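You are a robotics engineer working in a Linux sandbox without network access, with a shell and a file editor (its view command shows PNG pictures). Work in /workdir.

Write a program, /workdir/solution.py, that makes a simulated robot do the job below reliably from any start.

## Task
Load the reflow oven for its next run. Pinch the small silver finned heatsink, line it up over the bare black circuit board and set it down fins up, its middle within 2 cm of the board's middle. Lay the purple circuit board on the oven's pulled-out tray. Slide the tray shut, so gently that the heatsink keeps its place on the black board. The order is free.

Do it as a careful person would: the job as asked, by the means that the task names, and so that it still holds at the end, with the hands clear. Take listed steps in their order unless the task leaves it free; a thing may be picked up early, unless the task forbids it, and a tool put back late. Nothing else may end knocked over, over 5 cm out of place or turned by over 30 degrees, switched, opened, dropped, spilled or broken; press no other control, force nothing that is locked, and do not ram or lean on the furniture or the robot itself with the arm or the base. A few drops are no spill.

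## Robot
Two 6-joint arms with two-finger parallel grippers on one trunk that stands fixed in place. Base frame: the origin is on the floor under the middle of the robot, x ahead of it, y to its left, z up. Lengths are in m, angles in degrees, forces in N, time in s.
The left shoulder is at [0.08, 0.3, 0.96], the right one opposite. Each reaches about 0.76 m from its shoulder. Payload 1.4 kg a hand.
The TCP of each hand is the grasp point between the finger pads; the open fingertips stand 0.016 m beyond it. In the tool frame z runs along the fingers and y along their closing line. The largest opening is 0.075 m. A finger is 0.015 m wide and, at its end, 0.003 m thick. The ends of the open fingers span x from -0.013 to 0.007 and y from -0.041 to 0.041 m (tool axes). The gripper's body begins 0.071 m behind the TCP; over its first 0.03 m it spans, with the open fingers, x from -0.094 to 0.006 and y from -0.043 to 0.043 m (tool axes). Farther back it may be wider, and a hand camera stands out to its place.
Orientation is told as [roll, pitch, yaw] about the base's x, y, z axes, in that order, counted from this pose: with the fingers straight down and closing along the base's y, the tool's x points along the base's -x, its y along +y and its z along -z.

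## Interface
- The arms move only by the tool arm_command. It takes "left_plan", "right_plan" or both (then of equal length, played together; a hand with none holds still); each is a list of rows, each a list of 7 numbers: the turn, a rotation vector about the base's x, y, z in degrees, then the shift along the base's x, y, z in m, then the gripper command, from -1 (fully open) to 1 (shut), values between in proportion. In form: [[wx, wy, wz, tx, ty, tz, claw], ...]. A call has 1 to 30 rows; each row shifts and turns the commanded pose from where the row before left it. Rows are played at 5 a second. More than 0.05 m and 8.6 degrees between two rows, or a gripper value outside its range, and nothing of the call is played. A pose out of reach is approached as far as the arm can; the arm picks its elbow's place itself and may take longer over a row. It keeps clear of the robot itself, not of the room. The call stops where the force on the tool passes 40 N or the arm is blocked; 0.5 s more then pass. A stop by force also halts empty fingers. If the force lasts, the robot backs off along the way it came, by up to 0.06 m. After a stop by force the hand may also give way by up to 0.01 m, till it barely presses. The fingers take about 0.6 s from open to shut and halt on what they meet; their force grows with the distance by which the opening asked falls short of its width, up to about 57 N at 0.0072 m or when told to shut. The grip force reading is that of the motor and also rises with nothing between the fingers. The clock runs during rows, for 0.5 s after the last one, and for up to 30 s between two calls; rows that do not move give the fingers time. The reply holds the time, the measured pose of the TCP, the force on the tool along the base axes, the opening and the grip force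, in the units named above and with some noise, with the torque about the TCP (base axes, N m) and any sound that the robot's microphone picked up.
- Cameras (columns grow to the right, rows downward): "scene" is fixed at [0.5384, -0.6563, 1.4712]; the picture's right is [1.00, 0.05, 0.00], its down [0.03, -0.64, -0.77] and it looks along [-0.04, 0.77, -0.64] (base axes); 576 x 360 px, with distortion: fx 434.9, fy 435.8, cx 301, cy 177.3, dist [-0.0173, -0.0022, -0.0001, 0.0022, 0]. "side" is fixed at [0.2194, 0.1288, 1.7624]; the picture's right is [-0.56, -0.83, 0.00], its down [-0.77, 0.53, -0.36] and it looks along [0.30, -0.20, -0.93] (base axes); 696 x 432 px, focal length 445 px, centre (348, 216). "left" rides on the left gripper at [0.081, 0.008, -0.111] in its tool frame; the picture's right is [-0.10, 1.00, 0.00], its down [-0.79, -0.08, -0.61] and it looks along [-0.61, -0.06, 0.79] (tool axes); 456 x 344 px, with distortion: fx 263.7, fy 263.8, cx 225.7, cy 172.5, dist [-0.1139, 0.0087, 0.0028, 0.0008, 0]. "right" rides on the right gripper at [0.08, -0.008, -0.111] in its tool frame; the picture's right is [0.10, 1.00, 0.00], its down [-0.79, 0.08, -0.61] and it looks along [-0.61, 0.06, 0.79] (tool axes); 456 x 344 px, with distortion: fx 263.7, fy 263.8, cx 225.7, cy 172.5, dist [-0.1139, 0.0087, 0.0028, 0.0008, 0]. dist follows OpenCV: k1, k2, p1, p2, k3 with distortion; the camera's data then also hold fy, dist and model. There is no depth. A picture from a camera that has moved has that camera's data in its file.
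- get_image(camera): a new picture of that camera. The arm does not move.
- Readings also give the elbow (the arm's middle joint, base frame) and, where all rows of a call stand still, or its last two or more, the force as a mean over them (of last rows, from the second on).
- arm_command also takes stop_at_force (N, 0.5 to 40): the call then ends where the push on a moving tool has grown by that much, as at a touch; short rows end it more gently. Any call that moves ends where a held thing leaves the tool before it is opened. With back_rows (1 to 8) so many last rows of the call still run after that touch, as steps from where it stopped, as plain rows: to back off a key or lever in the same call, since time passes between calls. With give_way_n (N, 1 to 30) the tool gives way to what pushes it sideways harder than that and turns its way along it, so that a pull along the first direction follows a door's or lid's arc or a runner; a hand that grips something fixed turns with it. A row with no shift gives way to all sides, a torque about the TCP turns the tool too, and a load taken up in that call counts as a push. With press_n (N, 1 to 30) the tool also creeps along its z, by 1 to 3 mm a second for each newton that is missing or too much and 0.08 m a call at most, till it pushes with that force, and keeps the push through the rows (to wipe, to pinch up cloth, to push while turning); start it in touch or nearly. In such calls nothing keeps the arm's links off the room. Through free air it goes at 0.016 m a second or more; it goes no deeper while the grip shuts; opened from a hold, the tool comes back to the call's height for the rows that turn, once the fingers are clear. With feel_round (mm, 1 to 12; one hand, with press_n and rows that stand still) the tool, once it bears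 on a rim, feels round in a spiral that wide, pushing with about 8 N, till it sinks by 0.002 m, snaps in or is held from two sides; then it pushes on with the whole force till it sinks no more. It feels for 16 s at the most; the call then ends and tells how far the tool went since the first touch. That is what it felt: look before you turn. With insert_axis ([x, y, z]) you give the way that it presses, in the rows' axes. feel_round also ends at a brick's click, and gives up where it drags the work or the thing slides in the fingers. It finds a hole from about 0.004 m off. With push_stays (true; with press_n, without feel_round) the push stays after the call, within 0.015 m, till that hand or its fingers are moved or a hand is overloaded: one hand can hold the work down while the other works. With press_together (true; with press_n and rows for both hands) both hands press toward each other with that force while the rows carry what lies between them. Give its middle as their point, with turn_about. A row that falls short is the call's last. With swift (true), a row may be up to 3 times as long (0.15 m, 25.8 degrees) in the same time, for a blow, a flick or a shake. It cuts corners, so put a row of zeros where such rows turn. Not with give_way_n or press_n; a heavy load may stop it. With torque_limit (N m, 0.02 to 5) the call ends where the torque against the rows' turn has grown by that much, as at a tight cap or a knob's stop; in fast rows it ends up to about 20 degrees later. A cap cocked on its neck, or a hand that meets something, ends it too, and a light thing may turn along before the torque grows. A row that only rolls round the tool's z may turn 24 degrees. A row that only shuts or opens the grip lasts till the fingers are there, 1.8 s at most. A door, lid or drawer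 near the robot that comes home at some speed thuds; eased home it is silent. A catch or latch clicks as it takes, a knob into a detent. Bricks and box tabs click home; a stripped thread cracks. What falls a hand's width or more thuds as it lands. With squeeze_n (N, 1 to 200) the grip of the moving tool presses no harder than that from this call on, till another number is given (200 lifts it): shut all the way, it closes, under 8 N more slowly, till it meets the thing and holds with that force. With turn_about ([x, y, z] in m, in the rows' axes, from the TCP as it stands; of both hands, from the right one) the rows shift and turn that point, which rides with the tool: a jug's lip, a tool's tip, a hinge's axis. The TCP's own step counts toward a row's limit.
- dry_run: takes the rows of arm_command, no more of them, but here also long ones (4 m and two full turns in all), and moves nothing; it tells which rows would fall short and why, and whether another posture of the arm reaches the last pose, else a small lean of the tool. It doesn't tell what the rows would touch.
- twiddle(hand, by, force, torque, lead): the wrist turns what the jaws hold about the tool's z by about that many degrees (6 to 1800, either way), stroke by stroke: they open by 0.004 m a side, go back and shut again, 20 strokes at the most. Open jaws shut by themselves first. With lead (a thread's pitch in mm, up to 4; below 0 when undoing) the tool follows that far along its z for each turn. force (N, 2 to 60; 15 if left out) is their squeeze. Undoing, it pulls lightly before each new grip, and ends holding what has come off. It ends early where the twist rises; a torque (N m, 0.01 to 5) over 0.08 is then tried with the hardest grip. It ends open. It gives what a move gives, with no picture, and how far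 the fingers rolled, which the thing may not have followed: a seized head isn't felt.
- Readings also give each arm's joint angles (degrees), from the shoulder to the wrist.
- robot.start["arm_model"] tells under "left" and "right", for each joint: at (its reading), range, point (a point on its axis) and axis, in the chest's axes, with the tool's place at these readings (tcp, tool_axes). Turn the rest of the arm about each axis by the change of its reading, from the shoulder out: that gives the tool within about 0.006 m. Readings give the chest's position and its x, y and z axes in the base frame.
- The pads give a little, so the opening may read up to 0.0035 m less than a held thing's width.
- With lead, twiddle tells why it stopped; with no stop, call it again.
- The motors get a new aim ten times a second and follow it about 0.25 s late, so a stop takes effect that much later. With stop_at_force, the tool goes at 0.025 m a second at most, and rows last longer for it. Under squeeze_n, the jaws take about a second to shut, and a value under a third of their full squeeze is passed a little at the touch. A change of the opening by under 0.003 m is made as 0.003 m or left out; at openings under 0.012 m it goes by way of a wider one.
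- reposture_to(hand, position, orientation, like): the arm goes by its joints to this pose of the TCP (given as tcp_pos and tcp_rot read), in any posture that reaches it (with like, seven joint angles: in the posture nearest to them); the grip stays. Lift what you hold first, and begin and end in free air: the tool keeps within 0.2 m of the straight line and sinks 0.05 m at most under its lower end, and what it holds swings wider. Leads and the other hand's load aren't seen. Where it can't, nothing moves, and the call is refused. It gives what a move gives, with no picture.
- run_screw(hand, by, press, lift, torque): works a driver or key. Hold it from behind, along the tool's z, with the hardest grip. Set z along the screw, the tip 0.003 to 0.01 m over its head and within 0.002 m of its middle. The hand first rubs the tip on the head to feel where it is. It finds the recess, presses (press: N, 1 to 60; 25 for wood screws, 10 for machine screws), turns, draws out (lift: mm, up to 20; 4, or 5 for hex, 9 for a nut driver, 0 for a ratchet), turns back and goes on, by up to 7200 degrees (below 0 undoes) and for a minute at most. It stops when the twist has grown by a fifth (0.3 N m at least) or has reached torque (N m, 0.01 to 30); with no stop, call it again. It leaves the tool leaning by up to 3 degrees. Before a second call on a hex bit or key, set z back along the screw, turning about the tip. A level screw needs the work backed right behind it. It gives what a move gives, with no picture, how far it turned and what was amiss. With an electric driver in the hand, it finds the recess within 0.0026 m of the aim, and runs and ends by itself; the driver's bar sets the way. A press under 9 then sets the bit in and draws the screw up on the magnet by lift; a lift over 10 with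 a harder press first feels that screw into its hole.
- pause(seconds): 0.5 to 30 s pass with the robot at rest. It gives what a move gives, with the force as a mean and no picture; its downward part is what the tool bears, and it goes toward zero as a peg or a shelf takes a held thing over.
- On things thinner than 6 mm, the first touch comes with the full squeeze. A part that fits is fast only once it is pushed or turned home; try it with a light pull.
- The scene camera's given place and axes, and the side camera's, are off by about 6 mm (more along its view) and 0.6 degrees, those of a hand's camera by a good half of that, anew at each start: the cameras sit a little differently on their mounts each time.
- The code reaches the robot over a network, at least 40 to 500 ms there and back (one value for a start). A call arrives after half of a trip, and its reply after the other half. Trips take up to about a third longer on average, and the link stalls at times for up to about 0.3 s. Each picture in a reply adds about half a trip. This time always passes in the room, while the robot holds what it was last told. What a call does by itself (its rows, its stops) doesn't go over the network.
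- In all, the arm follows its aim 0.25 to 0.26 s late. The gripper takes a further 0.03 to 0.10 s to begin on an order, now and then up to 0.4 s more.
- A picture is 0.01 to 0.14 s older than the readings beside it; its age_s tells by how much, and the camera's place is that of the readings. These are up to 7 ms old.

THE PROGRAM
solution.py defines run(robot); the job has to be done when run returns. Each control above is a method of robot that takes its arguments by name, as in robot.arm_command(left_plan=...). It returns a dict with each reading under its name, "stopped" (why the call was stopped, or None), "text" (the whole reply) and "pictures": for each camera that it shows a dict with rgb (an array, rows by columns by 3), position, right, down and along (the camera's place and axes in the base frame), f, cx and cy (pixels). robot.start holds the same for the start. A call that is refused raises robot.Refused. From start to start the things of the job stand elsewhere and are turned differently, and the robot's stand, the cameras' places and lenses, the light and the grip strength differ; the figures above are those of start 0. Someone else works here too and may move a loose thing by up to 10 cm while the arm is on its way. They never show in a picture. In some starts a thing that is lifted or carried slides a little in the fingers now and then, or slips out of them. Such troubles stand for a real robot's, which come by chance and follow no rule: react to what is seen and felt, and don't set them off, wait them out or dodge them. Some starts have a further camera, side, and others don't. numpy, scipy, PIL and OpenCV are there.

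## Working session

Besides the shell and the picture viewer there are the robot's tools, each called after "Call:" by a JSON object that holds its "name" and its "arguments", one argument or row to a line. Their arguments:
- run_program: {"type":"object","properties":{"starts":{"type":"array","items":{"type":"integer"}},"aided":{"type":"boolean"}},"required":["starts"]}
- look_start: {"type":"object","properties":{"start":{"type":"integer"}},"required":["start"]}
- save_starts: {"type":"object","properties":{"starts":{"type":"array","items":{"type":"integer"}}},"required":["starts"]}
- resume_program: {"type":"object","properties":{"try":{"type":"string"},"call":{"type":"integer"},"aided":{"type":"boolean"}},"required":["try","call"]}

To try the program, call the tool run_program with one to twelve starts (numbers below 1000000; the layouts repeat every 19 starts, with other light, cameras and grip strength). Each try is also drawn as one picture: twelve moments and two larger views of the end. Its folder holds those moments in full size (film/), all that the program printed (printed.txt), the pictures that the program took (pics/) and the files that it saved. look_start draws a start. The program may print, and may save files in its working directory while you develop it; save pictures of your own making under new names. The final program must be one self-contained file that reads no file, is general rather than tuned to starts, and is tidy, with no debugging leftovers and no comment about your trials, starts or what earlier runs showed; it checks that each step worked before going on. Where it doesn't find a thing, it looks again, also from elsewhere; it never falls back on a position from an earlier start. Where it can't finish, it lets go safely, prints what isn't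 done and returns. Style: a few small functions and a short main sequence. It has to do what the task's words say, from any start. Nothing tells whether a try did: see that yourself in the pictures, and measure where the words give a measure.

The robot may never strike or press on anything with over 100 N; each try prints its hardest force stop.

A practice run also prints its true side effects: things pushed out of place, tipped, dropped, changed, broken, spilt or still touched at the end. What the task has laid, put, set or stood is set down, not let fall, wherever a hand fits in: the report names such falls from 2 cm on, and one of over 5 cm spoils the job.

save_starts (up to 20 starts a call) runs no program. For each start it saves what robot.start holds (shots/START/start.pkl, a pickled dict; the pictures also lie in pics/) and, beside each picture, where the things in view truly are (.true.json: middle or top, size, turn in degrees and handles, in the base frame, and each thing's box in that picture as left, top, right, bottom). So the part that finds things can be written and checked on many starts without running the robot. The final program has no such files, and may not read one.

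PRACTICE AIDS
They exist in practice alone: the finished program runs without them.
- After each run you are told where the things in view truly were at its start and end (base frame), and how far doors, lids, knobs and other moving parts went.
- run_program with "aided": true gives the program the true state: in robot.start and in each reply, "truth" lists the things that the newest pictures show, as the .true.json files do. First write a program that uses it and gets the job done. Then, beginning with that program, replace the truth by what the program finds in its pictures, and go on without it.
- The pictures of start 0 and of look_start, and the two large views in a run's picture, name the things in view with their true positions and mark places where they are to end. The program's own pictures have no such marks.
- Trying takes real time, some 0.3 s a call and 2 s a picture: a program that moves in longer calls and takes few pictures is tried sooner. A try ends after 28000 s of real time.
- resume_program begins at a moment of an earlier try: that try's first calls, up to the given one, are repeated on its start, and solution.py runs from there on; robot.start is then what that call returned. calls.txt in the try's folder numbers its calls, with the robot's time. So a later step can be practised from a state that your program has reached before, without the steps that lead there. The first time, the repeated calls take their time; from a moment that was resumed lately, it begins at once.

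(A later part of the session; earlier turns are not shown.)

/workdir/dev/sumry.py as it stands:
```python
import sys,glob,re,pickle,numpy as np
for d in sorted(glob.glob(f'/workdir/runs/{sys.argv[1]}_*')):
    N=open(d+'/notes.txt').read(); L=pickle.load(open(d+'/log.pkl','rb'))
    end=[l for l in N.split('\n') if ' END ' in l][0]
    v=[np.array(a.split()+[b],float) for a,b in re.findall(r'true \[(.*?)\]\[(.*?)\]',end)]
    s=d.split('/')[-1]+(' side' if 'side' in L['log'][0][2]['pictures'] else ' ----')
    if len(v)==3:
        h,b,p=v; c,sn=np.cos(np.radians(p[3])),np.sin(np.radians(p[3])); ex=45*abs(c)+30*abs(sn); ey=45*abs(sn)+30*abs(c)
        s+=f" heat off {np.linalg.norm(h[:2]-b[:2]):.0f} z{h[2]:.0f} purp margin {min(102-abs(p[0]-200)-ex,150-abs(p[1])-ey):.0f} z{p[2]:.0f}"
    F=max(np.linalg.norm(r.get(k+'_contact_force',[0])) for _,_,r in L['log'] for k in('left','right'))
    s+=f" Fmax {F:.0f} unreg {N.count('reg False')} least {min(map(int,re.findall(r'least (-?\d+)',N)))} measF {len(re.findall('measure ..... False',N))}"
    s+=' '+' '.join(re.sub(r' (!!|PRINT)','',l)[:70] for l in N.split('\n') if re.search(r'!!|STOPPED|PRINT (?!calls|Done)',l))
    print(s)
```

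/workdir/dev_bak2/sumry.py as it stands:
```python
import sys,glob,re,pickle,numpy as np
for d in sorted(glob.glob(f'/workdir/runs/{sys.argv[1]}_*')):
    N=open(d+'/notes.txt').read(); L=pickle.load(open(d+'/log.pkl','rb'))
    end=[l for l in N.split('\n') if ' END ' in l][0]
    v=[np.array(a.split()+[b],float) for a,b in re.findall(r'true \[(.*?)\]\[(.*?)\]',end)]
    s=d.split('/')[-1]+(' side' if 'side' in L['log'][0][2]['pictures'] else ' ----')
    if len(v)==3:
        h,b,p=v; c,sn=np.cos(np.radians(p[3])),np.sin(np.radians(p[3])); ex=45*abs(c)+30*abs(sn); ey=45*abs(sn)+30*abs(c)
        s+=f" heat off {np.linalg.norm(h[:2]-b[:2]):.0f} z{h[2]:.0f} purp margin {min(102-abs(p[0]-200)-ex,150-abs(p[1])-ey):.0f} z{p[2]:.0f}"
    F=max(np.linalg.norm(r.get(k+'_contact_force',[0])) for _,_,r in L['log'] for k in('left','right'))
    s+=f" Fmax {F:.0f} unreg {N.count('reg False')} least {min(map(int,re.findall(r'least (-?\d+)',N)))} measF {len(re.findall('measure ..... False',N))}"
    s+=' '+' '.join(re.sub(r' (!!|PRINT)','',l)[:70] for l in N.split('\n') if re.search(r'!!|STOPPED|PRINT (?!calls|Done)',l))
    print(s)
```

Call:
{"name": "run_program", "arguments": {
  "starts": [206,210,211,212,213,214,215,216,217,218],
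  "aided": true
}}

```text
start 206: the program ran to its end; ended at 400 s after 236 calls; force stops 0; side effects: none; picture: runs/029_start206/film.png
truly, at the start (base frame, m): heatsink middle [0.461, -0.176, 0.861], turned 149.0 degrees; bare bus board middle [0.511, 0.115, 0.887], turned -132.0 degrees; lighting board middle [0.492, 0.362, 0.857], turned 135.0 degrees; reflow oven tray top [0.54, 0.15, 0.886], turned -90.0 degrees; reflow oven drawer middle [0.495, 0.15, 0.899], slid to 0.2 (shut 0.0, open 0.2); inspection microscope  switch middle [0.615, -0.162, 0.885], turned to -7.0 degrees (shut -7.0, open 7.0); crimper lever middle [0.503, -0.5, 1.033], turned to -38.0 degrees (shut -38.0, open 2.0); inspection microscope middle [0.7, -0.23, 1.015], turned -90.0 degrees; stencil printer lid middle [0.553, 0.57, 0.884], turned to -0.0 degrees (shut 0.0, open 100.0); microscope head middle [0.712, -0.23, 1.072], slid to 0.0 (shut 0.0, open 0.03); reflow oven start button middle [0.636, 0.1, 1.022], slid to -0.0 (shut 0.0, open 0.003); microscope focus dial middle [0.8, -0.258, 0.99], turned to 0.1 degrees (shut 0.0, open 180.0); stencil squeegee middle [0.569, 0.64, 0.913], slid to 0.0 (shut 0.0, open 0.14); reflow oven power switch middle [0.634, 0.03, 1.022], turned to -7.0 degrees (shut -7.0, open 7.0)
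truly, at the end (base frame, m): heatsink middle [0.718, 0.113, 0.899], turned -91.0 degrees; bare bus board middle [0.711, 0.115, 0.887], turned -132.0 degrees; lighting board middle [0.768, 0.218, 0.893], turned 120.0 degrees; reflow oven drawer middle [0.695, 0.15, 0.899], slid to 0.0 (shut 0.0, open 0.2); crimper lever middle [0.503, -0.5, 1.033], turned to -38.0 degrees (shut -38.0, open 2.0); stencil printer lid middle [0.553, 0.57, 0.884], turned to -0.0 degrees (shut 0.0, open 100.0); inspection microscope  switch middle [0.615, -0.162, 0.885], turned to -7.0 degrees (shut -7.0, open 7.0); reflow oven start button middle [0.636, 0.1, 1.022], slid to -0.0 (shut 0.0, open 0.003)
truly, parts that move: reflow oven drawer slides from 0 (shut) to 200 (open) mm: 200 at the start, -0 to 200 on the way, 0 at the end; inspection microscope  switch turns from -7 (shut) to 7 (open) degrees: -7 at the start, -7 to -7 on the way, -7 at the end; crimper lever turns from -38 (shut) to 2 (open) degrees: -38 at the start, -38 to -38 on the way, -38 at the end; stencil printer lid turns from 0 (shut) to 100 (open) degrees: -0 at the start, -0 to -0 on the way, -0 at the end; microscope head slides from 0 (shut) to 30 (open) mm: 0 at the start, 0 to 0 on the way, 0 at the end; reflow oven start button slides from 0 (shut) to 3 (open) mm: -0 at the start, -0 to -0 on the way, -0 at the end; microscope focus dial turns from 0 (shut) to 180 (open) degrees: 0.1 at the start, 0.1 to 0.1 on the way, 0.1 at the end; stencil squeegee slides from 0 (shut) to 140 (open) mm: 0 at the start, 0 to 0 on the way, 0 at the end
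Done: the tray is loaded and shut.
calls 237 cpu 33

start 210: the program ran to its end; ended at 332 s after 213 calls; force stops 0; side effects: none; picture: runs/029_start210/film.png
truly, at the start (base frame, m): heatsink middle [0.414, -0.088, 0.861], turned 65.0 degrees; bare bus board middle [0.549, 0.042, 0.887], turned -84.0 degrees; lighting board middle [0.484, 0.361, 0.857], turned -165.0 degrees; reflow oven tray top [0.54, 0.15, 0.886], turned -90.0 degrees; reflow oven drawer middle [0.495, 0.15, 0.899], slid to 0.2 (shut 0.0, open 0.2); inspection microscope save button middle [0.605, -0.29, 0.883], slid to -0.0 (shut 0.0, open 0.003); inspection microscope  switch middle [0.615, -0.162, 0.885], turned to -7.0 degrees (shut -7.0, open 7.0); crimper lever middle [0.503, -0.5, 1.033], turned to -38.0 degrees (shut -38.0, open 2.0); inspection microscope middle [0.7, -0.23, 1.015], turned -90.0 degrees; stencil printer lid middle [0.553, 0.57, 0.884], turned to -0.0 degrees (shut 0.0, open 100.0); microscope head middle [0.712, -0.23, 1.072], slid to 0.0 (shut 0.0, open 0.03); reflow oven start button middle [0.636, 0.1, 1.022], slid to -0.0 (shut 0.0, open 0.003); stencil squeegee middle [0.569, 0.64, 0.913], slid to 0.0 (shut 0.0, open 0.14); reflow oven power switch middle [0.634, 0.03, 1.022], turned to -7.0 degrees (shut -7.0, open 7.0)
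truly, at the end (base frame, m): heatsink middle [0.756, 0.047, 0.899], turned 40.0 degrees; bare bus board middle [0.749, 0.042, 0.887], turned -85.0 degrees; lighting board middle [0.72, 0.222, 0.893], turned -139.0 degrees; reflow oven drawer middle [0.695, 0.15, 0.899], slid to 0.0 (shut 0.0, open 0.2); crimper lever middle [0.503, -0.5, 1.033], turned to -38.0 degrees (shut -38.0, open 2.0); inspection microscope save button middle [0.605, -0.29, 0.883], slid to -0.0 (shut 0.0, open 0.003); stencil printer lid middle [0.553, 0.57, 0.884], turned to -0.0 degrees (shut 0.0, open 100.0); inspection microscope  switch middle [0.615, -0.162, 0.885], turned to -7.0 degrees (shut -7.0, open 7.0); reflow oven start button middle [0.636, 0.1, 1.022], slid to -0.0 (shut 0.0, open 0.003); stencil squeegee middle [0.569, 0.64, 0.913], slid to 0.0 (shut 0.0, open 0.14)
truly, parts that move: reflow oven drawer slides from 0 (shut) to 200 (open) mm: 200 at the start, -0 to 200 on the way, 0 at the end; inspection microscope save button slides from 0 (shut) to 3 (open) mm: -0 at the start, -0 to -0 on the way, -0 at the end; inspection microscope  switch turns from -7 (shut) to 7 (open) degrees: -7 at the start, -7 to -7 on the way, -7 at the end; crimper lever turns from -38 (shut) to 2 (open) degrees: -38 at the start, -38 to -38 on the way, -38 at the end; stencil printer lid turns from 0 (shut) to 100 (open) degrees: -0 at the start, -0 to -0 on the way, -0 at the end; microscope head slides from 0 (shut) to 30 (open) mm: 0 at the start, 0 to 0 on the way, 0 at the end; reflow oven start button slides from 0 (shut) to 3 (open) mm: -0 at the start, -0 to -0 on the way, -0 at the end; stencil squeegee slides from 0 (shut) to 140 (open) mm: 0 at the start, 0 to 0 on the way, 0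 at the end
Done: the tray is loaded and shut.
calls 214 cpu 29

start 211: the program ran to its end; ended at 355 s after 241 calls; force stops 0; side effects: none; picture: runs/029_start211/film.png
truly, at the start (base frame, m): heatsink middle [0.584, -0.181, 0.861], turned 63.0 degrees; bare bus board middle [0.609, 0.025, 0.887], turned 119.0 degrees; lighting board middle [0.437, 0.262, 0.857], turned 112.0 degrees; reflow oven tray top [0.59, 0.0, 0.886], turned -90.0 degrees; reflow oven drawer middle [0.545, 0.0, 0.899], slid to 0.2 (shut 0.0, open 0.2); stencil printer lid middle [0.603, 0.42, 0.884], turned to -0.0 degrees (shut 0.0, open 100.0); inspection microscope  switch middle [0.665, -0.312, 0.885], turned to -7.0 degrees (shut -7.0, open 7.0); inspection microscope save button middle [0.655, -0.44, 0.883], slid to -0.0 (shut 0.0, open 0.003); stencil squeegee middle [0.619, 0.49, 0.913], slid to 0.0 (shut 0.0, open 0.14); reflow oven power switch middle [0.684, -0.12, 1.022], turned to -7.0 degrees (shut -7.0, open 7.0); inspection microscope middle [0.75, -0.38, 1.015], turned -90.0 degrees; reflow oven start button middle [0.686, -0.05, 1.022], slid to -0.0 (shut 0.0, open 0.003); microscope head middle [0.762, -0.38, 1.072], slid to 0.0 (shut 0.0, open 0.03)
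truly, at the end (base frame, m): heatsink middle [0.819, 0.028, 0.899], turned 61.0 degrees; bare bus board middle [0.809, 0.025, 0.887], turned 119.0 degrees; lighting board middle [0.752, 0.108, 0.893], turned 179.0 degrees; reflow oven drawer middle [0.745, 0.0, 0.899], slid to 0.0 (shut 0.0, open 0.2); stencil printer lid middle [0.603, 0.42, 0.884], turned to -0.0 degrees (shut 0.0, open 100.0); stencil squeegee middle [0.619, 0.49, 0.913], slid to 0.0 (shut 0.0, open 0.14); inspection microscope  switch middle [0.665, -0.312, 0.885], turned to -7.0 degrees (shut -7.0, open 7.0); inspection microscope save button middle [0.655, -0.44, 0.883], slid to -0.0 (shut 0.0, open 0.003); crimper lever middle [0.553, -0.65, 1.033], turned to -38.0 degrees (shut -38.0, open 2.0); reflow oven power switch middle [0.684, -0.12, 1.022], turned to -7.0 degrees (shut -7.0, open 7.0)
truly, parts that move: reflow oven drawer slides from 0 (shut) to 200 (open) mm: 200 at the start, 0 to 200 on the way, 0 at the end; stencil printer lid turns from 0 (shut) to 100 (open) degrees: -0 at the start, -0 to -0 on the way, -0 at the end; inspection microscope  switch turns from -7 (shut) to 7 (open) degrees: -7 at the start, -7 to -7 on the way, -7 at the end; inspection microscope save button slides from 0 (shut) to 3 (open) mm: -0 at the start, -0 to -0 on the way, -0 at the end; stencil squeegee slides from 0 (shut) to 140 (open) mm: 0 at the start, 0 to 0 on the way, 0 at the end; reflow oven power switch turns from -7 (shut) to 7 (open) degrees: -7 at the start, -7 to -7 on the way, -7 at the end; reflow oven start button slides from 0 (shut) to 3 (open) mm: -0 at the start, -0 to -0 on the way, -0 at the end; microscope head slides from 0 (shut) to 30 (open) mm: 0 at the start, 0 to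 0 on the way, 0 at the end
Done: the tray is loaded and shut.
calls 242 cpu 29

start 212: the program ran to its end; ended at 400 s after 274 calls; force stops 0; side effects: none; picture: runs/029_start212/film.png
truly, at the start (base frame, m): heatsink middle [0.455, -0.339, 0.861], turned 133.0 degrees; bare bus board middle [0.577, 0.017, 0.887], turned 112.0 degrees; lighting board middle [0.433, 0.238, 0.857], turned -47.0 degrees; reflow oven tray top [0.59, 0.0, 0.886], turned -90.0 degrees; reflow oven drawer middle [0.545, 0.0, 0.899], slid to 0.2 (shut 0.0, open 0.2); stencil printer lid middle [0.603, 0.42, 0.884], turned to -0.0 degrees (shut 0.0, open 100.0); crimper lever middle [0.553, -0.65, 1.033], turned to -38.0 degrees (shut -38.0, open 2.0); stencil squeegee middle [0.619, 0.49, 0.913], slid to 0.0 (shut 0.0, open 0.14); inspection microscope save button middle [0.655, -0.44, 0.883], slid to -0.0 (shut 0.0, open 0.003); inspection microscope  switch middle [0.665, -0.312, 0.885], turned to -7.0 degrees (shut -7.0, open 7.0); silicone mat middle [0.52, -0.93, 0.852], turned -90.0 degrees
truly, at the end (base frame, m): heatsink middle [0.777, 0.018, 0.899], turned -166.0 degrees; bare bus board middle [0.777, 0.017, 0.887], turned 113.0 degrees; lighting board middle [0.759, -0.096, 0.893], turned -157.0 degrees; reflow oven drawer middle [0.745, 0.0, 0.899], slid to 0.0 (shut 0.0, open 0.2); stencil printer lid middle [0.603, 0.42, 0.884], turned to -0.0 degrees (shut 0.0, open 100.0); crimper lever middle [0.553, -0.65, 1.033], turned to -38.0 degrees (shut -38.0, open 2.0); stencil squeegee middle [0.619, 0.49, 0.913], slid to 0.0 (shut 0.0, open 0.14); inspection microscope save button middle [0.655, -0.44, 0.883], slid to -0.0 (shut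 0.0, open 0.003); inspection microscope  switch middle [0.665, -0.312, 0.885], turned to -7.0 degrees (shut -7.0, open 7.0)
truly, parts that move: reflow oven drawer slides from 0 (shut) to 200 (open) mm: 200 at the start, -0 to 200 on the way, 0 at the end; stencil printer lid turns from 0 (shut) to 100 (open) degrees: -0 at the start, -0 to -0 on the way, -0 at the end; crimper lever turns from -38 (shut) to 2 (open) degrees: -38 at the start, -38 to -38 on the way, -38 at the end; stencil squeegee slides from 0 (shut) to 140 (open) mm: 0 at the start, 0 to 0 on the way, 0 at the end; inspection microscope save button slides from 0 (shut) to 3 (open) mm: -0 at the start, -0 to -0 on the way, -0 at the end; inspection microscope  switch turns from -7 (shut) to 7 (open) degrees: -7 at the start, -7 to -7 on the way, -7 at the end; reflow oven start button slides from 0 (shut) to 3 (open) mm: -0 at the start, -0 to -0 on the way, -0 at the end; reflow oven power switch turns from -7 (shut) to 7 (open) degrees: -7 at the start, -7 to -7 on the way, -7 at the end
Done: the tray is loaded and shut.
calls 275 cpu 30

start 213: the program ran to its end; ended at 479 s after 316 calls; force stops 0; side effects: none; picture: runs/029_start213/film.png
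truly, at the start (base frame, m): heatsink middle [0.406, -0.256, 0.861], turned -10.0 degrees; bare bus board middle [0.496, 0.116, 0.887], turned -49.0 degrees; lighting board middle [0.444, 0.306, 0.857], turned -104.0 degrees; reflow oven tray top [0.49, 0.1, 0.886], turned -90.0 degrees; reflow oven drawer middle [0.445, 0.1, 0.899], slid to 0.2 (shut 0.0, open 0.2); stencil printer lid middle [0.503, 0.52, 0.884], turned to -0.0 degrees (shut 0.0, open 100.0); inspection microscope save button middle [0.555, -0.34, 0.883], slid to -0.0 (shut 0.0, open 0.003); inspection microscope  switch middle [0.565, -0.212, 0.885], turned to -7.0 degrees (shut -7.0, open 7.0); stencil squeegee middle [0.519, 0.59, 0.913], slid to 0.0 (shut 0.0, open 0.14); crimper lever middle [0.453, -0.55, 1.033], turned to -38.0 degrees (shut -38.0, open 2.0); reflow oven start button middle [0.586, 0.05, 1.022], slid to -0.0 (shut 0.0, open 0.003); inspection microscope middle [0.65, -0.28, 1.015], turned -90.0 degrees; reflow oven power switch middle [0.584, -0.02, 1.022], turned to -7.0 degrees (shut -7.0, open 7.0); microscope head middle [0.662, -0.28, 1.072], slid to 0.0 (shut 0.0, open 0.03); reflow oven middle [0.74, 0.1, 0.955], turned -90.0 degrees
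truly, at the end (base frame, m): heatsink middle [0.702, 0.121, 0.899], turned 65.0 degrees; bare bus board middle [0.696, 0.116, 0.887], turned -49.0 degrees; lighting board middle [0.645, 0.016, 0.893], turned -99.0 degrees; reflow oven drawer middle [0.645, 0.1, 0.899], slid to 0.0 (shut 0.0, open 0.2); crimper lever middle [0.453, -0.55, 1.033], turned to -38.0 degrees (shut -38.0, open 2.0); inspection microscope save button middle [0.555, -0.34, 0.883], slid to -0.0 (shut 0.0, open 0.003); stencil printer lid middle [0.503, 0.52, 0.884], turned to -0.0 degrees (shut 0.0, open 100.0); inspection microscope  switch middle [0.565, -0.212, 0.885], turned to -7.0 degrees (shut -7.0, open 7.0); stencil squeegee middle [0.519, 0.59, 0.913], slid to 0.0 (shut 0.0, open 0.14); microscope head middle [0.662, -0.28, 1.072], slid to 0.0 (shut 0.0, open 0.03); reflow oven start button middle [0.586, 0.05, 1.022], slid to -0.0 (shut 0.0, open 0.003); inspection microscope middle [0.65, -0.28, 1.015], turned -90.0 degrees; reflow oven power switch middle [0.584, -0.02, 1.022], turned to -7.0 degrees (shut -7.0, open 7.0)
truly, parts that move: reflow oven drawer slides from 0 (shut) to 200 (open) mm: 200 at the start, -0 to 200 on the way, 0 at the end; stencil printer lid turns from 0 (shut) to 100 (open) degrees: -0 at the start, -0 to -0 on the way, -0 at the end; inspection microscope save button slides from 0 (shut) to 3 (open) mm: -0 at the start, -0 to -0 on the way, -0 at the end; inspection microscope  switch turns from -7 (shut) to 7 (open) degrees: -7 at the start, -7 to -7 on the way, -7 at the end; stencil squeegee slides from 0 (shut) to 140 (open) mm: 0 at the start, 0 to 0 on the way, 0 at the end; crimper lever turns from -38 (shut) to 2 (open) degrees: -38 at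 the start, -38 to -38 on the way, -38 at the end; reflow oven start button slides from 0 (shut) to 3 (open) mm: -0 at the start, -0 to -0 on the way, -0 at the end; reflow oven power switch turns from -7 (shut) to 7 (open) degrees: -7 at the start, -7 to -7 on the way, -7 at the end
Looking again: the purple board is not where it seemed to be.
Done: the tray is loaded and shut.
calls 317 cpu 60

start 214: the program ran to its end; ended at 342 s after 229 calls; force stops 0; side effects: none; picture: runs/029_start214/film.png
truly, at the start (base frame, m): heatsink middle [0.594, -0.4, 0.861], turned -85.0 degrees; bare bus board middle [0.633, -0.056, 0.887], turned 158.0 degrees; lighting board middle [0.568, 0.14, 0.857], turned -139.0 degrees; reflow oven tray top [0.59, -0.05, 0.886], turned -90.0 degrees; reflow oven drawer middle [0.545, -0.05, 0.899], slid to 0.2 (shut 0.0, open 0.2); stencil printer lid middle [0.603, 0.37, 0.884], turned to -0.0 degrees (shut 0.0, open 100.0); stencil squeegee middle [0.619, 0.44, 0.913], slid to 0.0 (shut 0.0, open 0.14); crimper lever middle [0.553, -0.7, 1.033], turned to -38.0 degrees (shut -38.0, open 2.0); inspection microscope save button middle [0.655, -0.49, 0.883], slid to -0.0 (shut 0.0, open 0.003); inspection microscope  switch middle [0.665, -0.362, 0.885], turned to -7.0 degrees (shut -7.0, open 7.0)
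truly, at the end (base frame, m): heatsink middle [0.825, -0.055, 0.899], turned -32.0 degrees; bare bus board middle [0.833, -0.056, 0.887], turned 158.0 degrees; lighting board middle [0.751, 0.021, 0.893], turned -134.0 degrees; reflow oven drawer middle [0.745, -0.05, 0.899], slid to 0.0 (shut 0.0, open 0.2); stencil printer lid middle [0.603, 0.37, 0.884], turned to -0.0 degrees (shut 0.0, open 100.0); stencil squeegee middle [0.619, 0.44, 0.913], slid to 0.0 (shut 0.0, open 0.14); inspection microscope  switch middle [0.665, -0.362, 0.885], turned to -7.0 degrees (shut -7.0, open 7.0); reflow oven power switch middle [0.684, -0.17, 1.022], turned to -7.0 degrees (shut -7.0, open 7.0); inspection microscope save button middle [0.655, -0.49, 0.883], slid to -0.0 (shut 0.0, open 0.003); reflow oven start button middle [0.686, -0.1, 1.022], slid to -0.0 (shut 0.0, open 0.003)
truly, parts that move: reflow oven drawer slides from 0 (shut) to 200 (open) mm: 200 at the start, -0 to 200 on the way, 0 at the end; stencil printer lid turns from 0 (shut) to 100 (open) degrees: -0 at the start, -0 to -0 on the way, -0 at the end; stencil squeegee slides from 0 (shut) to 140 (open) mm: 0 at the start, 0 to 0 on the way, 0 at the end; crimper lever turns from -38 (shut) to 2 (open) degrees: -38 at the start, -38 to -38 on the way, -38 at the end; inspection microscope save button slides from 0 (shut) to 3 (open) mm: -0 at the start, -0 to -0 on the way, -0 at the end; inspection microscope  switch turns from -7 (shut) to 7 (open) degrees: -7 at the start, -7 to -7 on the way, -7 at the end; reflow oven power switch turns from -7 (shut) to 7 (open) degrees: -7 at the start, -7 to -7 on the way, -7 at the end; reflow oven start button slides from 0 (shut) to 3 (open) mm: -0 at the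 start, -0 to -0 on the way, -0 at the end
Done: the tray is loaded and shut.
calls 230 cpu 25

start 215: the program ran to its end; ended at 313 s after 225 calls; force stops 0; side effects: none; picture: runs/029_start215/film.png
truly, at the start (base frame, m): heatsink middle [0.571, -0.347, 0.861], turned 16.0 degrees; bare bus board middle [0.614, -0.011, 0.887], turned 158.0 degrees; lighting board middle [0.433, 0.207, 0.857], turned 158.0 degrees; reflow oven tray top [0.59, 0.0, 0.886], turned -90.0 degrees; reflow oven drawer middle [0.545, 0.0, 0.899], slid to 0.2 (shut 0.0, open 0.2); stencil printer lid middle [0.603, 0.42, 0.884], turned to -0.0 degrees (shut 0.0, open 100.0); stencil squeegee middle [0.619, 0.49, 0.913], slid to 0.0 (shut 0.0, open 0.14); inspection microscope save button middle [0.655, -0.44, 0.883], slid to -0.0 (shut 0.0, open 0.003); inspection microscope  switch middle [0.665, -0.312, 0.885], turned to -7.0 degrees (shut -7.0, open 7.0); silicone mat middle [0.52, -0.93, 0.852], turned -90.0 degrees
truly, at the end (base frame, m): heatsink middle [0.811, -0.016, 0.899], turned 60.0 degrees; bare bus board middle [0.814, -0.011, 0.887], turned 158.0 degrees; lighting board middle [0.768, 0.094, 0.893], turned 175.0 degrees; reflow oven drawer middle [0.745, 0.0, 0.899], slid to 0.0 (shut 0.0, open 0.2); stencil printer lid middle [0.603, 0.42, 0.884], turned to -0.0 degrees (shut 0.0, open 100.0); stencil squeegee middle [0.619, 0.49, 0.913], slid to 0.0 (shut 0.0, open 0.14); inspection microscope  switch middle [0.665, -0.312, 0.885], turned to -7.0 degrees (shut -7.0, open 7.0); inspection microscope save button middle [0.655, -0.44, 0.883], slid to -0.0 (shut 0.0, open 0.003); crimper lever middle [0.553, -0.65, 1.033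], turned to -38.0 degrees (shut -38.0, open 2.0)
truly, parts that move: reflow oven drawer slides from 0 (shut) to 200 (open) mm: 200 at the start, -0 to 200 on the way, 0 at the end; stencil printer lid turns from 0 (shut) to 100 (open) degrees: -0 at the start, -0 to -0 on the way, -0 at the end; stencil squeegee slides from 0 (shut) to 140 (open) mm: 0 at the start, 0 to 0 on the way, 0 at the end; inspection microscope save button slides from 0 (shut) to 3 (open) mm: -0 at the start, -0 to -0 on the way, -0 at the end; inspection microscope  switch turns from -7 (shut) to 7 (open) degrees: -7 at the start, -7 to -7 on the way, -7 at the end; crimper lever turns from -38 (shut) to 2 (open) degrees: -38 at the start, -38 to -38 on the way, -38 at the end; reflow oven start button slides from 0 (shut) to 3 (open) mm: -0 at the start, -0 to -0 on the way, -0 at the end; reflow oven power switch turns from -7 (shut) to 7 (open) degrees: -7 at the start, -7 to -7 on the way, -7 at the end
Done: the tray is loaded and shut.
calls 226 cpu 25

start 216: the program ran to its end; ended at 425 s after 246 calls; force stops 0; side effects: none; picture: runs/029_start216/film.png
truly, at the start (base frame, m): heatsink middle [0.45, -0.327, 0.861], turned 17.0 degrees; bare bus board middle [0.559, 0.056, 0.887], turned -3.0 degrees; lighting board middle [0.46, 0.316, 0.857], turned -91.0 degrees; reflow oven tray top [0.59, 0.05, 0.886], turned -90.0 degrees; reflow oven drawer middle [0.545, 0.05, 0.899], slid to 0.2 (shut 0.0, open 0.2); stencil printer lid middle [0.603, 0.47, 0.884], turned to -0.0 degrees (shut 0.0, open 100.0); stencil squeegee middle [0.619, 0.54, 0.913], slid to 0.0 (shut 0.0, open 0.14); crimper lever middle [0.553, -0.6, 1.033], turned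 to -38.0 degrees (shut -38.0, open 2.0); inspection microscope  switch middle [0.665, -0.262, 0.885], turned to -7.0 degrees (shut -7.0, open 7.0); reflow oven start button middle [0.686, 0.0, 1.022], slid to -0.0 (shut 0.0, open 0.003)
truly, at the end (base frame, m): heatsink middle [0.755, 0.054, 0.899], turned 106.0 degrees; bare bus board middle [0.759, 0.056, 0.887], turned -3.0 degrees; lighting board middle [0.764, 0.14, 0.893], turned -5.0 degrees; reflow oven drawer middle [0.745, 0.05, 0.899], slid to 0.0 (shut 0.0, open 0.2); crimper lever middle [0.553, -0.6, 1.033], turned to -38.0 degrees (shut -38.0, open 2.0); stencil printer lid middle [0.603, 0.47, 0.884], turned to -0.0 degrees (shut 0.0, open 100.0); inspection microscope save button middle [0.655, -0.39, 0.883], slid to -0.0 (shut 0.0, open 0.003); inspection microscope  switch middle [0.665, -0.262, 0.885], turned to -7.0 degrees (shut -7.0, open 7.0); stencil squeegee middle [0.619, 0.54, 0.913], slid to 0.0 (shut 0.0, open 0.14)
truly, parts that move: reflow oven drawer slides from 0 (shut) to 200 (open) mm: 200 at the start, -0 to 200 on the way, 0 at the end; stencil printer lid turns from 0 (shut) to 100 (open) degrees: -0 at the start, -0 to -0 on the way, -0 at the end; stencil squeegee slides from 0 (shut) to 140 (open) mm: 0 at the start, 0 to 0 on the way, 0 at the end; crimper lever turns from -38 (shut) to 2 (open) degrees: -38 at the start, -38 to -38 on the way, -38 at the end; inspection microscope  switch turns from -7 (shut) to 7 (open) degrees: -7 at the start, -7 to -7 on the way, -7 at the end; reflow oven start button slides from 0 (shut) to 3 (open) mm: -0 at the start, -0 to -0 on the way, -0 at the end; inspection microscope save button slides from 0 (shut) to 3 (open) mm: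 -0 at the start, -0 to -0 on the way, -0 at the end; reflow oven power switch turns from -7 (shut) to 7 (open) degrees: -7 at the start, -7 to -7 on the way, -7 at the end
Done: the tray is loaded and shut.
calls 247 cpu 25

start 217: the program ran to its end; ended at 312 s after 206 calls; force stops 0; side effects: none; picture: runs/029_start217/film.png
truly, at the start (base frame, m): heatsink middle [0.506, -0.25, 0.861], turned -113.0 degrees; bare bus board middle [0.503, -0.073, 0.887], turned 100.0 degrees; lighting board middle [0.501, 0.2, 0.857], turned 84.0 degrees; reflow oven tray top [0.54, -0.05, 0.886], turned -90.0 degrees; reflow oven drawer middle [0.495, -0.05, 0.899], slid to 0.2 (shut 0.0, open 0.2); stencil printer lid middle [0.553, 0.37, 0.884], turned to -0.0 degrees (shut 0.0, open 100.0); stencil squeegee middle [0.569, 0.44, 0.913], slid to 0.0 (shut 0.0, open 0.14); inspection microscope  switch middle [0.615, -0.362, 0.885], turned to -7.0 degrees (shut -7.0, open 7.0); inspection microscope save button middle [0.605, -0.49, 0.883], slid to -0.0 (shut 0.0, open 0.003); reflow oven power switch middle [0.634, -0.17, 1.022], turned to -7.0 degrees (shut -7.0, open 7.0); reflow oven start button middle [0.636, -0.1, 1.022], slid to -0.0 (shut 0.0, open 0.003); inspection microscope middle [0.7, -0.43, 1.015], turned -90.0 degrees; microscope head middle [0.712, -0.43, 1.072], slid to 0.0 (shut 0.0, open 0.03); crimper lever middle [0.503, -0.7, 1.033], turned to -38.0 degrees (shut -38.0, open 2.0); microscope focus dial middle [0.8, -0.458, 0.99], turned to 0.1 degrees (shut 0.0, open 180.0)
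truly, at the end (base frame, m): heatsink middle [0.704, -0.066, 0.899], turned -171.0 degrees; bare bus board middle [0.703, -0.073, 0.887], turned 100.0 degrees; lighting board middle [0.772, 0.021, 0.893], turned 119.0 degrees; reflow oven drawer middle [0.695, -0.05, 0.899], slid to 0.0 (shut 0.0, open 0.2); stencil printer lid middle [0.553, 0.37, 0.884], turned to -0.0 degrees (shut 0.0, open 100.0); stencil squeegee middle [0.569, 0.44, 0.913], slid to 0.0 (shut 0.0, open 0.14); inspection microscope  switch middle [0.615, -0.362, 0.885], turned to -7.0 degrees (shut -7.0, open 7.0); reflow oven power switch middle [0.634, -0.17, 1.022], turned to -7.0 degrees (shut -7.0, open 7.0); crimper lever middle [0.503, -0.7, 1.033], turned to -38.0 degrees (shut -38.0, open 2.0); reflow oven start button middle [0.636, -0.1, 1.022], slid to -0.0 (shut 0.0, open 0.003)
truly, parts that move: reflow oven drawer slides from 0 (shut) to 200 (open) mm: 200 at the start, -0 to 200 on the way, 0 at the end; stencil printer lid turns from 0 (shut) to 100 (open) degrees: -0 at the start, -0 to -0 on the way, -0 at the end; stencil squeegee slides from 0 (shut) to 140 (open) mm: 0 at the start, 0 to 0 on the way, 0 at the end; inspection microscope  switch turns from -7 (shut) to 7 (open) degrees: -7 at the start, -7 to -7 on the way, -7 at the end; inspection microscope save button slides from 0 (shut) to 3 (open) mm: -0 at the start, -0 to -0 on the way, -0 at the end; reflow oven power switch turns from -7 (shut) to 7 (open) degrees: -7 at the start, -7 to -7 on the way, -7 at the end; reflow oven start button slides from 0 (shut) to 3 (open) mm: -0 at the start, -0 to -0 on the way, -0 at the end; microscope head slides from 0 (shut) to 30 (open) mm: 0 at the start, 0 to 0 on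 the way, 0 at the end
Done: the tray is loaded and shut.
calls 207 cpu 25

start 218: the program ran to its end; ended at 299 s after 207 calls; force stops 0; side effects: none; picture: runs/029_start218/film.png
truly, at the start (base frame, m): heatsink middle [0.44, -0.281, 0.861], turned -166.0 degrees; bare bus board middle [0.563, -0.163, 0.887], turned -145.0 degrees; lighting board middle [0.456, 0.197, 0.857], turned 117.0 degrees; reflow oven tray top [0.59, -0.05, 0.886], turned -90.0 degrees; reflow oven drawer middle [0.545, -0.05, 0.899], slid to 0.2 (shut 0.0, open 0.2); stencil printer lid middle [0.603, 0.37, 0.884], turned to -0.0 degrees (shut 0.0, open 100.0); stencil squeegee middle [0.619, 0.44, 0.913], slid to 0.0 (shut 0.0, open 0.14); inspection microscope save button middle [0.655, -0.49, 0.883], slid to -0.0 (shut 0.0, open 0.003); inspection microscope  switch middle [0.665, -0.362, 0.885], turned to -7.0 degrees (shut -7.0, open 7.0); encoder board middle [0.53, 0.71, 0.857], turned -90.0 degrees
truly, at the end (base frame, m): heatsink middle [0.76, -0.156, 0.899], turned -171.0 degrees; bare bus board middle [0.759, -0.159, 0.887], turned -150.0 degrees; lighting board middle [0.801, 0.017, 0.893], turned 115.0 degrees; reflow oven drawer middle [0.745, -0.05, 0.899], slid to 0.0 (shut 0.0, open 0.2); stencil printer lid middle [0.603, 0.37, 0.884], turned to -0.0 degrees (shut 0.0, open 100.0); stencil squeegee middle [0.619, 0.44, 0.913], slid to 0.0 (shut 0.0, open 0.14); inspection microscope  switch middle [0.665, -0.362, 0.885], turned to -7.0 degrees (shut -7.0, open 7.0); reflow oven power switch middle [0.684, -0.17, 1.022], turned to -7.0 degrees (shut -7.0, open 7.0); inspection microscope save button middle [0.655, -0.49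, 0.883], slid to -0.0 (shut 0.0, open 0.003); reflow oven start button middle [0.686, -0.1, 1.022], slid to -0.0 (shut 0.0, open 0.003)
truly, parts that move: reflow oven drawer slides from 0 (shut) to 200 (open) mm: 200 at the start, -0 to 200 on the way, 0 at the end; stencil printer lid turns from 0 (shut) to 100 (open) degrees: -0 at the start, -0 to -0 on the way, -0 at the end; stencil squeegee slides from 0 (shut) to 140 (open) mm: 0 at the start, 0 to 0 on the way, 0 at the end; inspection microscope save button slides from 0 (shut) to 3 (open) mm: -0 at the start, -0 to -0 on the way, -0 at the end; inspection microscope  switch turns from -7 (shut) to 7 (open) degrees: -7 at the start, -7 to -7 on the way, -7 at the end; reflow oven power switch turns from -7 (shut) to 7 (open) degrees: -7 at the start, -7 to -7 on the way, -7 at the end; reflow oven start button slides from 0 (shut) to 3 (open) mm: -0 at the start, -0 to -0 on the way, -0 at the end; crimper lever turns from -38 (shut) to 2 (open) degrees: -38 at the start, -38 to -38 on the way, -38 at the end
Looking again: the heatsink is not where it seemed to be.
Done: the tray is loaded and shut.
calls 208 cpu 30
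```

```bash
cd /workdir/dev && python sumry.py 029; cd ../runs; for s in 212 213; do grep -E "plan|PRINT|lower|lift|drawn|measure" 029_start$s/notes.txt | cut -c1-165; echo; done; grep -E "plan|lower|creep|measure" 029_start218/notes.txt | cut -c1-165 | tail -14
```

```text
029_start206 ---- heat off 7 z899 purp margin 26 z893 Fmax 18 unreg 0 least 8 measF 2 [220] heard thud
029_start210 ---- heat off 9 z899 purp margin 26 z893 Fmax 22 unreg 0 least 9 measF 1 
029_start211 ---- heat off 10 z899 purp margin 11 z893 Fmax 22 unreg 0 least 9 measF 0 
029_start212 ---- heat off 1 z899 purp margin 9 z893 Fmax 21 unreg 0 least 9 measF 1 [96] left hand out of reach, approached as far as the arm can row 1 (r [262] heard thud
029_start213 ---- heat off 8 z899 purp margin 17 z893 Fmax 21 unreg 0 least 11 measF 5 [32] Looking again: the purple board is not where it seemed to be. [304] heard thud
029_start214 ---- heat off 8 z899 purp margin 10 z893 Fmax 25 unreg 0 least 7 measF 1 
029_start215 ---- heat off 6 z899 purp margin 22 z893 Fmax 25 unreg 0 least 9 measF 1 
029_start216 ---- heat off 4 z899 purp margin 26 z893 Fmax 21 unreg 0 least 9 measF 1 [234] heard thud
029_start217 ---- heat off 7 z899 purp margin 22 z893 Fmax 20 unreg 0 least 14 measF 1 
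029_start218 ---- heat off 3 z899 purp margin 30 z893 Fmax 20 unreg 0 least 10 measF 3 [82] Looking again: the heatsink is not where it seemed to be.
[14] plan left purple board free head 90 [  5.255   0.001  49.677   0.014  -0.026  -0.088 -64.287  -1.213   1.924   0.333] cost 2.37 gaps 11 11
[18]   measure purpl True q0.88 dep37 d22 moved [-4  4  6] [-2.6 -0.7] [-152  220  850][-48] true [-157  238  857][-47]
[22]   measure purpl True q0.76 dep25 d17 moved [-3 -3  3] [-1.  -0.7] [-151  222  850][-47] true [-157  238  857][-47]
[29] lower left [-185  241  869][48 50  0] off [ 0  0 -2][0 0 0]
[38] lift [-192  243  910][48 49  1] [-156  222  850][-47] true [-159  240  899][-41]
[83]   measure black True q1.00 dep36 d10 moved [ 3  1 -4] [ 0.1 -0.1] [-13  15 886][114] true [-13  17 887][112]
[95] lower left [  0 -63 905][-66  49   2] off [ 1 -3  1][0 1 0]
[118]   measure purpl True q0.79 dep38 d22 moved [ 2  2 -7] [-0.7  0.4] [-30 -97 886][-157] true [-31 -96 893][-157]
[118] plan right heatsink base head 180 [ 0.544  0.008 38.001  0.978 -0.     0.    12.624  0.628  3.318  0.44 ] cost 2.38 gaps 17 8
[125]   measure heats True q1.00 dep40 d20 moved [ 1  0 -3] [0.2 1.1] [-132 -341  850][133] true [-135 -339  861][133]
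[128]   measure heats True q0.91 dep28 d20 moved [ 1 -1 -2] [-0.3  0.9] [-132 -341  850][133] true [-135 -339  861][133]
[136] lower right [-142 -330  874][-47  38   0] off [3 0 0][0 0 1]
[142] lift [-143 -330  917][-46  37  -1] [-132 -341  850][133] true [-136 -338  905][134]
[171]   measure black True q0.99 dep33 d23 moved [ 0  5 -4] [ 0.1 -0.2] [-12  15 886][113] true [-13  17 887][113]
[181]   measure black False q0.00 [-12  15 886][113] true [-13  17 887][113]
[196] lower right [-27  11 912][14 39  3] off [2 1 0][0 0 0]
[216]   measure purpl True q0.74 dep37 d23 moved [ 1  2 -6] [-0.5  0.3] [-30 -97 886][-157] true [-31 -96 893][-157]
[226]   measure heats True q1.00 dep31 d22 moved [ 0  0 -1] [-0.8 -1.2] [-13  16 888][-166] true [-13  18 899][-166]
[275] PRINT Done: the tray is loaded and shut.
[275] PRINT calls 275 cpu 30

[18] plan left purple board free head 90 [-1.752  0.001 18.68   0.805 -0.046 -0.083 -7.211 -2.558 -1.394  0.   ] cost 1.43 gaps 15 14
[22]   measure purpl True q0.84 dep49 d23 moved [ 1 -1 -3] [0.1 1.2] [-46 206 850][-104] true [-46 206 857][-104]
[27]   measure purpl False q0.22 [-46 206 850][-104] true [  7 134 857][-106]
[28] plan left purple board free head 90 [-0.196  0.001 17.075  0.233 -0.045 -0.084 -6.133 -0.326  0.514  0.138] cost 1.41 gaps 15 14
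[32]   measure purpl False q0.19 [-46 206 850][-104] true [  7 134 857][-106]
[32] PRINT Looking again: the purple board is not where it seemed to be.
[42]   measure purpl False q0.19 [-46 206 850][-104] true [  7 134 857][-106]
[42]   measure purpl True q0.72 dep28 d29 moved [ 1 -2 -3] [1.1 0.5] [  6 134 850][-106] true [  7 134 857][-106]
[42] plan left purple board TUG head 0 [ 0.034  0.045 96.166  0.     0.   ] cost 0.44 gaps 7 [ 0 45]
[46]   measure purpl True q0.79 dep29 d22 moved [ 2 -1 -4] [-0.  -0.2] [  5 134 850][-105] true [  7 134 857][-106]
[55]   measure purpl False q0.00 [  5 134 850][-105] true [  7 134 857][-106]
[56] plan left purple board TUG head 0 [ 0.047  0.046 94.118  0.     0.   ] cost 0.35 gaps 11 [ 0 45]
[64]   measure purpl True q0.81 dep29 d22 moved [ 1 -2 -4] [ 0.9 -0.7] [  5 135 850][-104] true [  7 134 857][-106]
[74]   measure purpl False q0.40 [  5 135 850][-104] true [  7 134 857][-106]
[108] drawn [  5 180 850][-104] true [  0 177 857][-104]
[114] plan left purple board free head 90 [  3.328   0.002  18.922   0.16   -0.041  -0.081 -25.247  -0.706   1.381   0.381] cost 1.56 gaps 15 15
[118]   measure purpl True q0.94 dep41 d21 moved [ 1 -1 -3] [0. 0.] [ -1 177 850][-105] true [  0 177 857][-104]
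[123]   measure purpl True q0.97 dep47 d19 moved [-1  1  5] [-0.1  0.8] [ -2 176 850][-105] true [  0 177 857][-104]
[130] lower left [ -1 215 870][-12  19   0] off [0 0 0][0 0 0]
[139] lift [ -3 251 916][-12  18   0] [ -2 211 850][-105] true [  0 210 903][-101]
[154]   measure black True q1.00 dep40 d22 moved [ 1 -2 -5] [-0.   0.2] [  5  17 886][-49] true [  6  16 887][-49]
[168] lower left [-47 -45 906][-9 18  0] off [-1  2  9][0 0 0]
[181] plan right heatsink base head 0 [-1.11   0.005 42.302  0.096  0.    -0.    65.289  0.508 -1.197  0.313] cost 1.29 gaps 17 15
[185]   measure heats True q1.00 dep38 d20 moved [ 1  0 -1] [0.  0.3] [ -84 -354  850][-10] true [ -84 -356  861][-10]
[188]   measure heats True q0.97 dep29 d18 moved [ 0 -1  0] [-0.  -0.3] [ -84 -354  850][-11] true [ -84 -356  861][-10]
[196] lower right [ -96 -351  874][-12  42   0] off [ 1  0 -2][0 0 0]
[201] lift [ -99 -353  913][-12  41   0] [ -84 -354  850][-11] true [ -88 -358  903][-10]
[225]   measure black True q0.98 dep33 d23 moved [-2  4 -5] [-1.   1.5] [  7  15 886][-48] true [  6  16 887][-49]
[229]   measure black True q1.00 dep27 d19 moved [-1  0 -3] [-0.3 -0.1] [  8  15 886][-48] true [  6  16 887][-49]
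[241] lower right [  3   4 911][65 43 -1] off [4 3 0][ 0  2 -1]
[261]   measure heats True q0.97 dep35 d21 moved [ 0  0 -1] [-0.4 -0.7] [ 16  19 888][66] true [ 12  21 899][65]
[317] PRINT Done: the tray is loaded and shut.
[317] PRINT calls 317 cpu 60

[102] creep right (0, 0, -1) off [0 0 0][0 0 0] wound 0
[105] creep right (0, 0, -1) off [ 2  0 -1][0 0 0] wound 0
[105] lower right [-146 -318  874][ 0 27  0] off [ 2  0 -2][0 0 0]
[109] creep right (0, 0, 1) off [-4  0  0][ 0 -1  0] wound 0
[122]   measure black True q1.00 dep35 d21 moved [ 1  2 -4] [ 0.7 -0.3] [ -26 -112  886][-145] true [ -27 -113  887][-145]
[126]   measure black False q0.00 [ -26 -112  886][-145] true [ -27 -113  887][-145]
[135] creep right (0, 0, -1) off [-1  0 -2][0 0 0] wound 0
[137] creep right (0, 0, -1) off [ 1  0 17][0 0 0] wound 7
[138] lower right [ -33 -114  912][14 27  0] off [1 0 2][0 0 0]
[141] creep right (0, 0, 1) off [ 0 -1  0][0 0 0] wound 0
[154]   measure heats True q0.98 dep25 d26 moved [ 0  0 -2] [-0.1 -0.1] [ -26 -111  888][15] true [ -26 -109  899][-165]
[184] creep left (1, 0, 0) off [-1  2  2][2 0 1] wound 0
[195] creep left (1, 0, 0) off [-51   2   2][ 2 -2  1] wound 6
[199] creep left (-1, 0, 0) off [ 0 -1 -2][0 0 0] wound 0
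```

```bash
cd /workdir/runs; sed -n 1,42p 029_start212/notes.txt | cut -c1-165
```

```text
[1]   search cell 1 views [584  23   0][1] q0.72 next0.48 
[6] travel left [-301  311 1050][ 0 20  0] off [-2  0 -2][0 0 0] least 27
[11] travel right [-309 -349 1050][ 0 20  0] off [-1  1 -5][0 0 0] least 16
[12]   reg True 179 / 314 chi5 [  5  17 -13] [ 0.4  4.2 -1.7] sd [0.7 1.7 1.5]
[13]   reg True 191 / 300 chi3 [ 6 16 -1] [ 0.3 -2.3  2.1] sd [1.1 2.1 2.1]
[14]   reg True 111 / 229 chi2 [ 9  5 -1] [-0.2  0.2  0.1] sd [3.9 3.3 4.5]
[14]   search ? 3 views [-2  0  0][0] q0.82 next0.25 
[14]   search purpl 3 views [-155  227  850][-46] q0.66 next0.19 true [-157  238  857][-47]
[14]   search heats 3 views [-133 -340  850][135] q0.81 next0.49 true [-135 -339  861][133]
[14]   search black 3 views [-13  18 886][113] q0.40 next0.14 true [-13  17 887][112]
[14] plan left purple board free head 90 [  5.255   0.001  49.677   0.014  -0.026  -0.088 -64.287  -1.213   1.924   0.333] cost 2.37 gaps 11 11
[17] travel left [-201  235  938][38 32  0] off [-1  2 -4][0 0 0] least 51
[18]   reg True 107 / 239 chi4 [-3  0 -1] [ 0.8 -2.2 -0.2] sd [0.6 1.4 0.9]
[18]   measure purpl True q0.88 dep37 d22 moved [-4  4  6] [-2.6 -0.7] [-152  220  850][-48] true [-157  238  857][-47]
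[19] opening left 32 -> 32
[21] travel left [-186  240  909][47 50  0] off [-1  0  0][0 0 0] least 29
[22]   reg True 81 / 216 chi4 [3 2 4] [0.9 0.4 0.6] sd [0.9 1.4 1. ]
[22]   measure purpl True q0.76 dep25 d17 moved [-3 -3  3] [-1.  -0.7] [-151  222  850][-47] true [-157  238  857][-47]
[27] creep left (0, 0, -1) off [-1  0 -1][0 0 0] wound 0
[29] creep left (0, 0, -1) off [ 0  0 -1][0 0 0] wound 0
[29] lower left [-185  241  869][48 50  0] off [ 0  0 -2][0 0 0]
[30] opening left 0 -> 7
[33] creep left (0, 0, 1) off [-3  1  1][0 0 1] wound 0
[38] lift [-192  243  910][48 49  1] [-156  222  850][-47] true [-159  240  899][-41]
[82] travel left [ -7 -47 945][-66  49   2] off [0 1 0][0 0 0] least 9
[83]   reg True 90 / 146 chi3 [ 2  3 -8] [ 1.2 -1.3  2.7] sd [1.5 0.9 0.4]
[83]   measure black True q1.00 dep36 d10 moved [ 3  1 -4] [ 0.1 -0.1] [-13  15 886][114] true [-13  17 887][112]
[89] creep left (0, 0, -1) off [1 0 1][0 0 0] wound 1
[94] creep left (0, 0, -1) off [ 2 -3 15][0 1 0] wound 7
[95] lower left [  0 -63 905][-66  49   2] off [ 1 -3  1][0 1 0]
[96] !! left hand out of reach, approached as far as the arm can row 1 (row 1: the arm can't take that pose from this posture; short by 0.0 m and 3.0 degrees)
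[96] opening left 28 -> 28
[99] creep left (0, 0, 1) off [-5  3  6][0 0 0] wound 0
[102] opening left 75 -> 75
[109] travel left [-301  311 1050][ 0 20  0] off [-3  0 -3][0 0 0] least 20
[110]   reg True 192 / 321 chi3 [-6  1  4] [-2.1  1.7 -1.8] sd [1.2 1.7 1.5]
[111]   reg True 191 / 302 chi0 [0 0 0] [-0.  0.  0.] sd [0.9 1.7 1.6]
[112]   search ? 3 views [-1 -2  0][0] q0.84 next0.23 
[112]   search purpl 3 views [ -30 -106  886][-144] q0.31 next0.30 true [-31 -96 893][-157]
[117] travel right [ -29 -150  975][42 36  0] off [ 0 -1  1][0 0 0] least 31
[118]   reg True 206 / 357 chi6 [-10   5   8] [-0.3  0.  -0.5] sd [0.3 0.5 0.7]
[118]   search purpl 1 views [-28 -95 886][-157] q0.57 next0.32 true [-31 -96 893][-157]
```

```bash
cd /workdir/dev; cat rshow.py; cat show.py | head -50
```

```text
from reg import *
ims=[]
for a in sys.argv[1:]:
    r,idx=a.split(':'); want=[int(x)-1 for x in idx.split(',')]
    for i,h,v,T,L in replay(r):
        if i in want:
            L2=dict(L); L2['searches']=[(k,[i],None,None,(p,1)) for k,p in T.items()]
            ims.append(draw(L2,i,1.7 if len(sys.argv)<6 else 1.3,v))
        if i>max(want): break
lib.save('a',lib.tile(ims,2))
import lib, sys, pickle, glob, os
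from sol import *
def loadrun(r):
    return pickle.load(open(glob.glob(f'/workdir/runs/{r}*/log.pkl')[0] if not glob.glob(f'/workdir/runs/{r}/log.pkl') else f'/workdir/runs/{r}/log.pkl','rb'))
def getview(L,i):
    n,kw,r=L['log'][i]; p=r['pictures'][kw['camera']]; eye,axes,free,slid,reg=L['views'][i]
    v=View(p,eye,axes); v.free=np.unpackbits(free)[:v.free.size].reshape(v.free.shape).astype(np.float32); v.registered=reg; v.slid=slid; v.rgb=p['rgb']; v.cam=kw['camera']; return v
def marksof(slid):
    st=[slid,0,0]; return LANDMARKS+OVEN_FRONT+[(np.add(l,st),np.add(h,st),t) for l,h,t in(PANEL,TRAY,WINDOW)]
def draw(L,i,sc=1.4,v=None):
    v=v or getview(L,i); im=v.rgb.copy(); m=v.free<.5; im[m]=(im[m]*.6+np.array([90,0,0])*.4+20).astype(np.uint8)
    im=cv2.resize(im,None,fx=sc,fy=sc,interpolation=cv2.INTER_CUBIC)
    B=marksof(v.slid); P=outline(B,v.eye)[0]
    def dot(uv,c,r=1.5):
        for u in uv:
            if abs(u).max()<3000: cv2.circle(im,tuple(np.round(((u+.5)*sc-.5)*16).astype(int).tolist()),int(r*16),c,-1,cv2.LINE_AA,4)
    dot(v.project(P),(255,0,0)); 
    parts={p.name:p for p in (make_heatsink(),*make_boards())}
    for name,calls,zone,level,(pl,q) in L['searches']:
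        if i in calls and name in parts:
            p=parts[name]; z=p.size[2] if name=='heatsink' else .0016
            c=pl[:3]+turn_z(np.array([[-1,-1,0],[1,-1,0],[1,1,0],[-1,1,0]])*np.array(p.size)/2+[0,0,z],pl[3]); uv=(v.project(c)+.5)*sc-.5
            if abs(uv).max()<3000:
                cv2.polylines(im,[np.round(uv*16).astype(np.int32)],True,(255,255,0) if q>.45 else (255,0,255),1,cv2.LINE_AA,4)
                cv2.putText(im,f'{name[0]}{q:.2f}',tuple(uv[0].astype(int).tolist()),0,.4,(255,255,0),1,cv2.LINE_AA)
    return lib.label(im,f'{i} {v.cam} {v.registered}')
if __name__=='__main__':
    ims=[]
    for a in sys.argv[1:]:
        r,idx=a.split(':'); L=loadrun(r); ims+=[draw(L,int(i)-1) for i in idx.split(',')]
    lib.save('a',lib.tile(ims,3 if len(ims)>4 else 2))
```

```bash
cd /workdir/dev; python show.py 029_start212:12,14,18,22; grep -n "def save" -A3 lib.py
```

```text
35:def save(n,im): Image.fromarray(im).save('/workdir/view/'+n+'.png')
36-def label(im,t):
37-    im=np.ascontiguousarray(im); cv2.putText(im,str(t),(3,14),0,0.5,(255,0,0),1,cv2.LINE_AA); return im
38-def box_edges(lo,hi):
```

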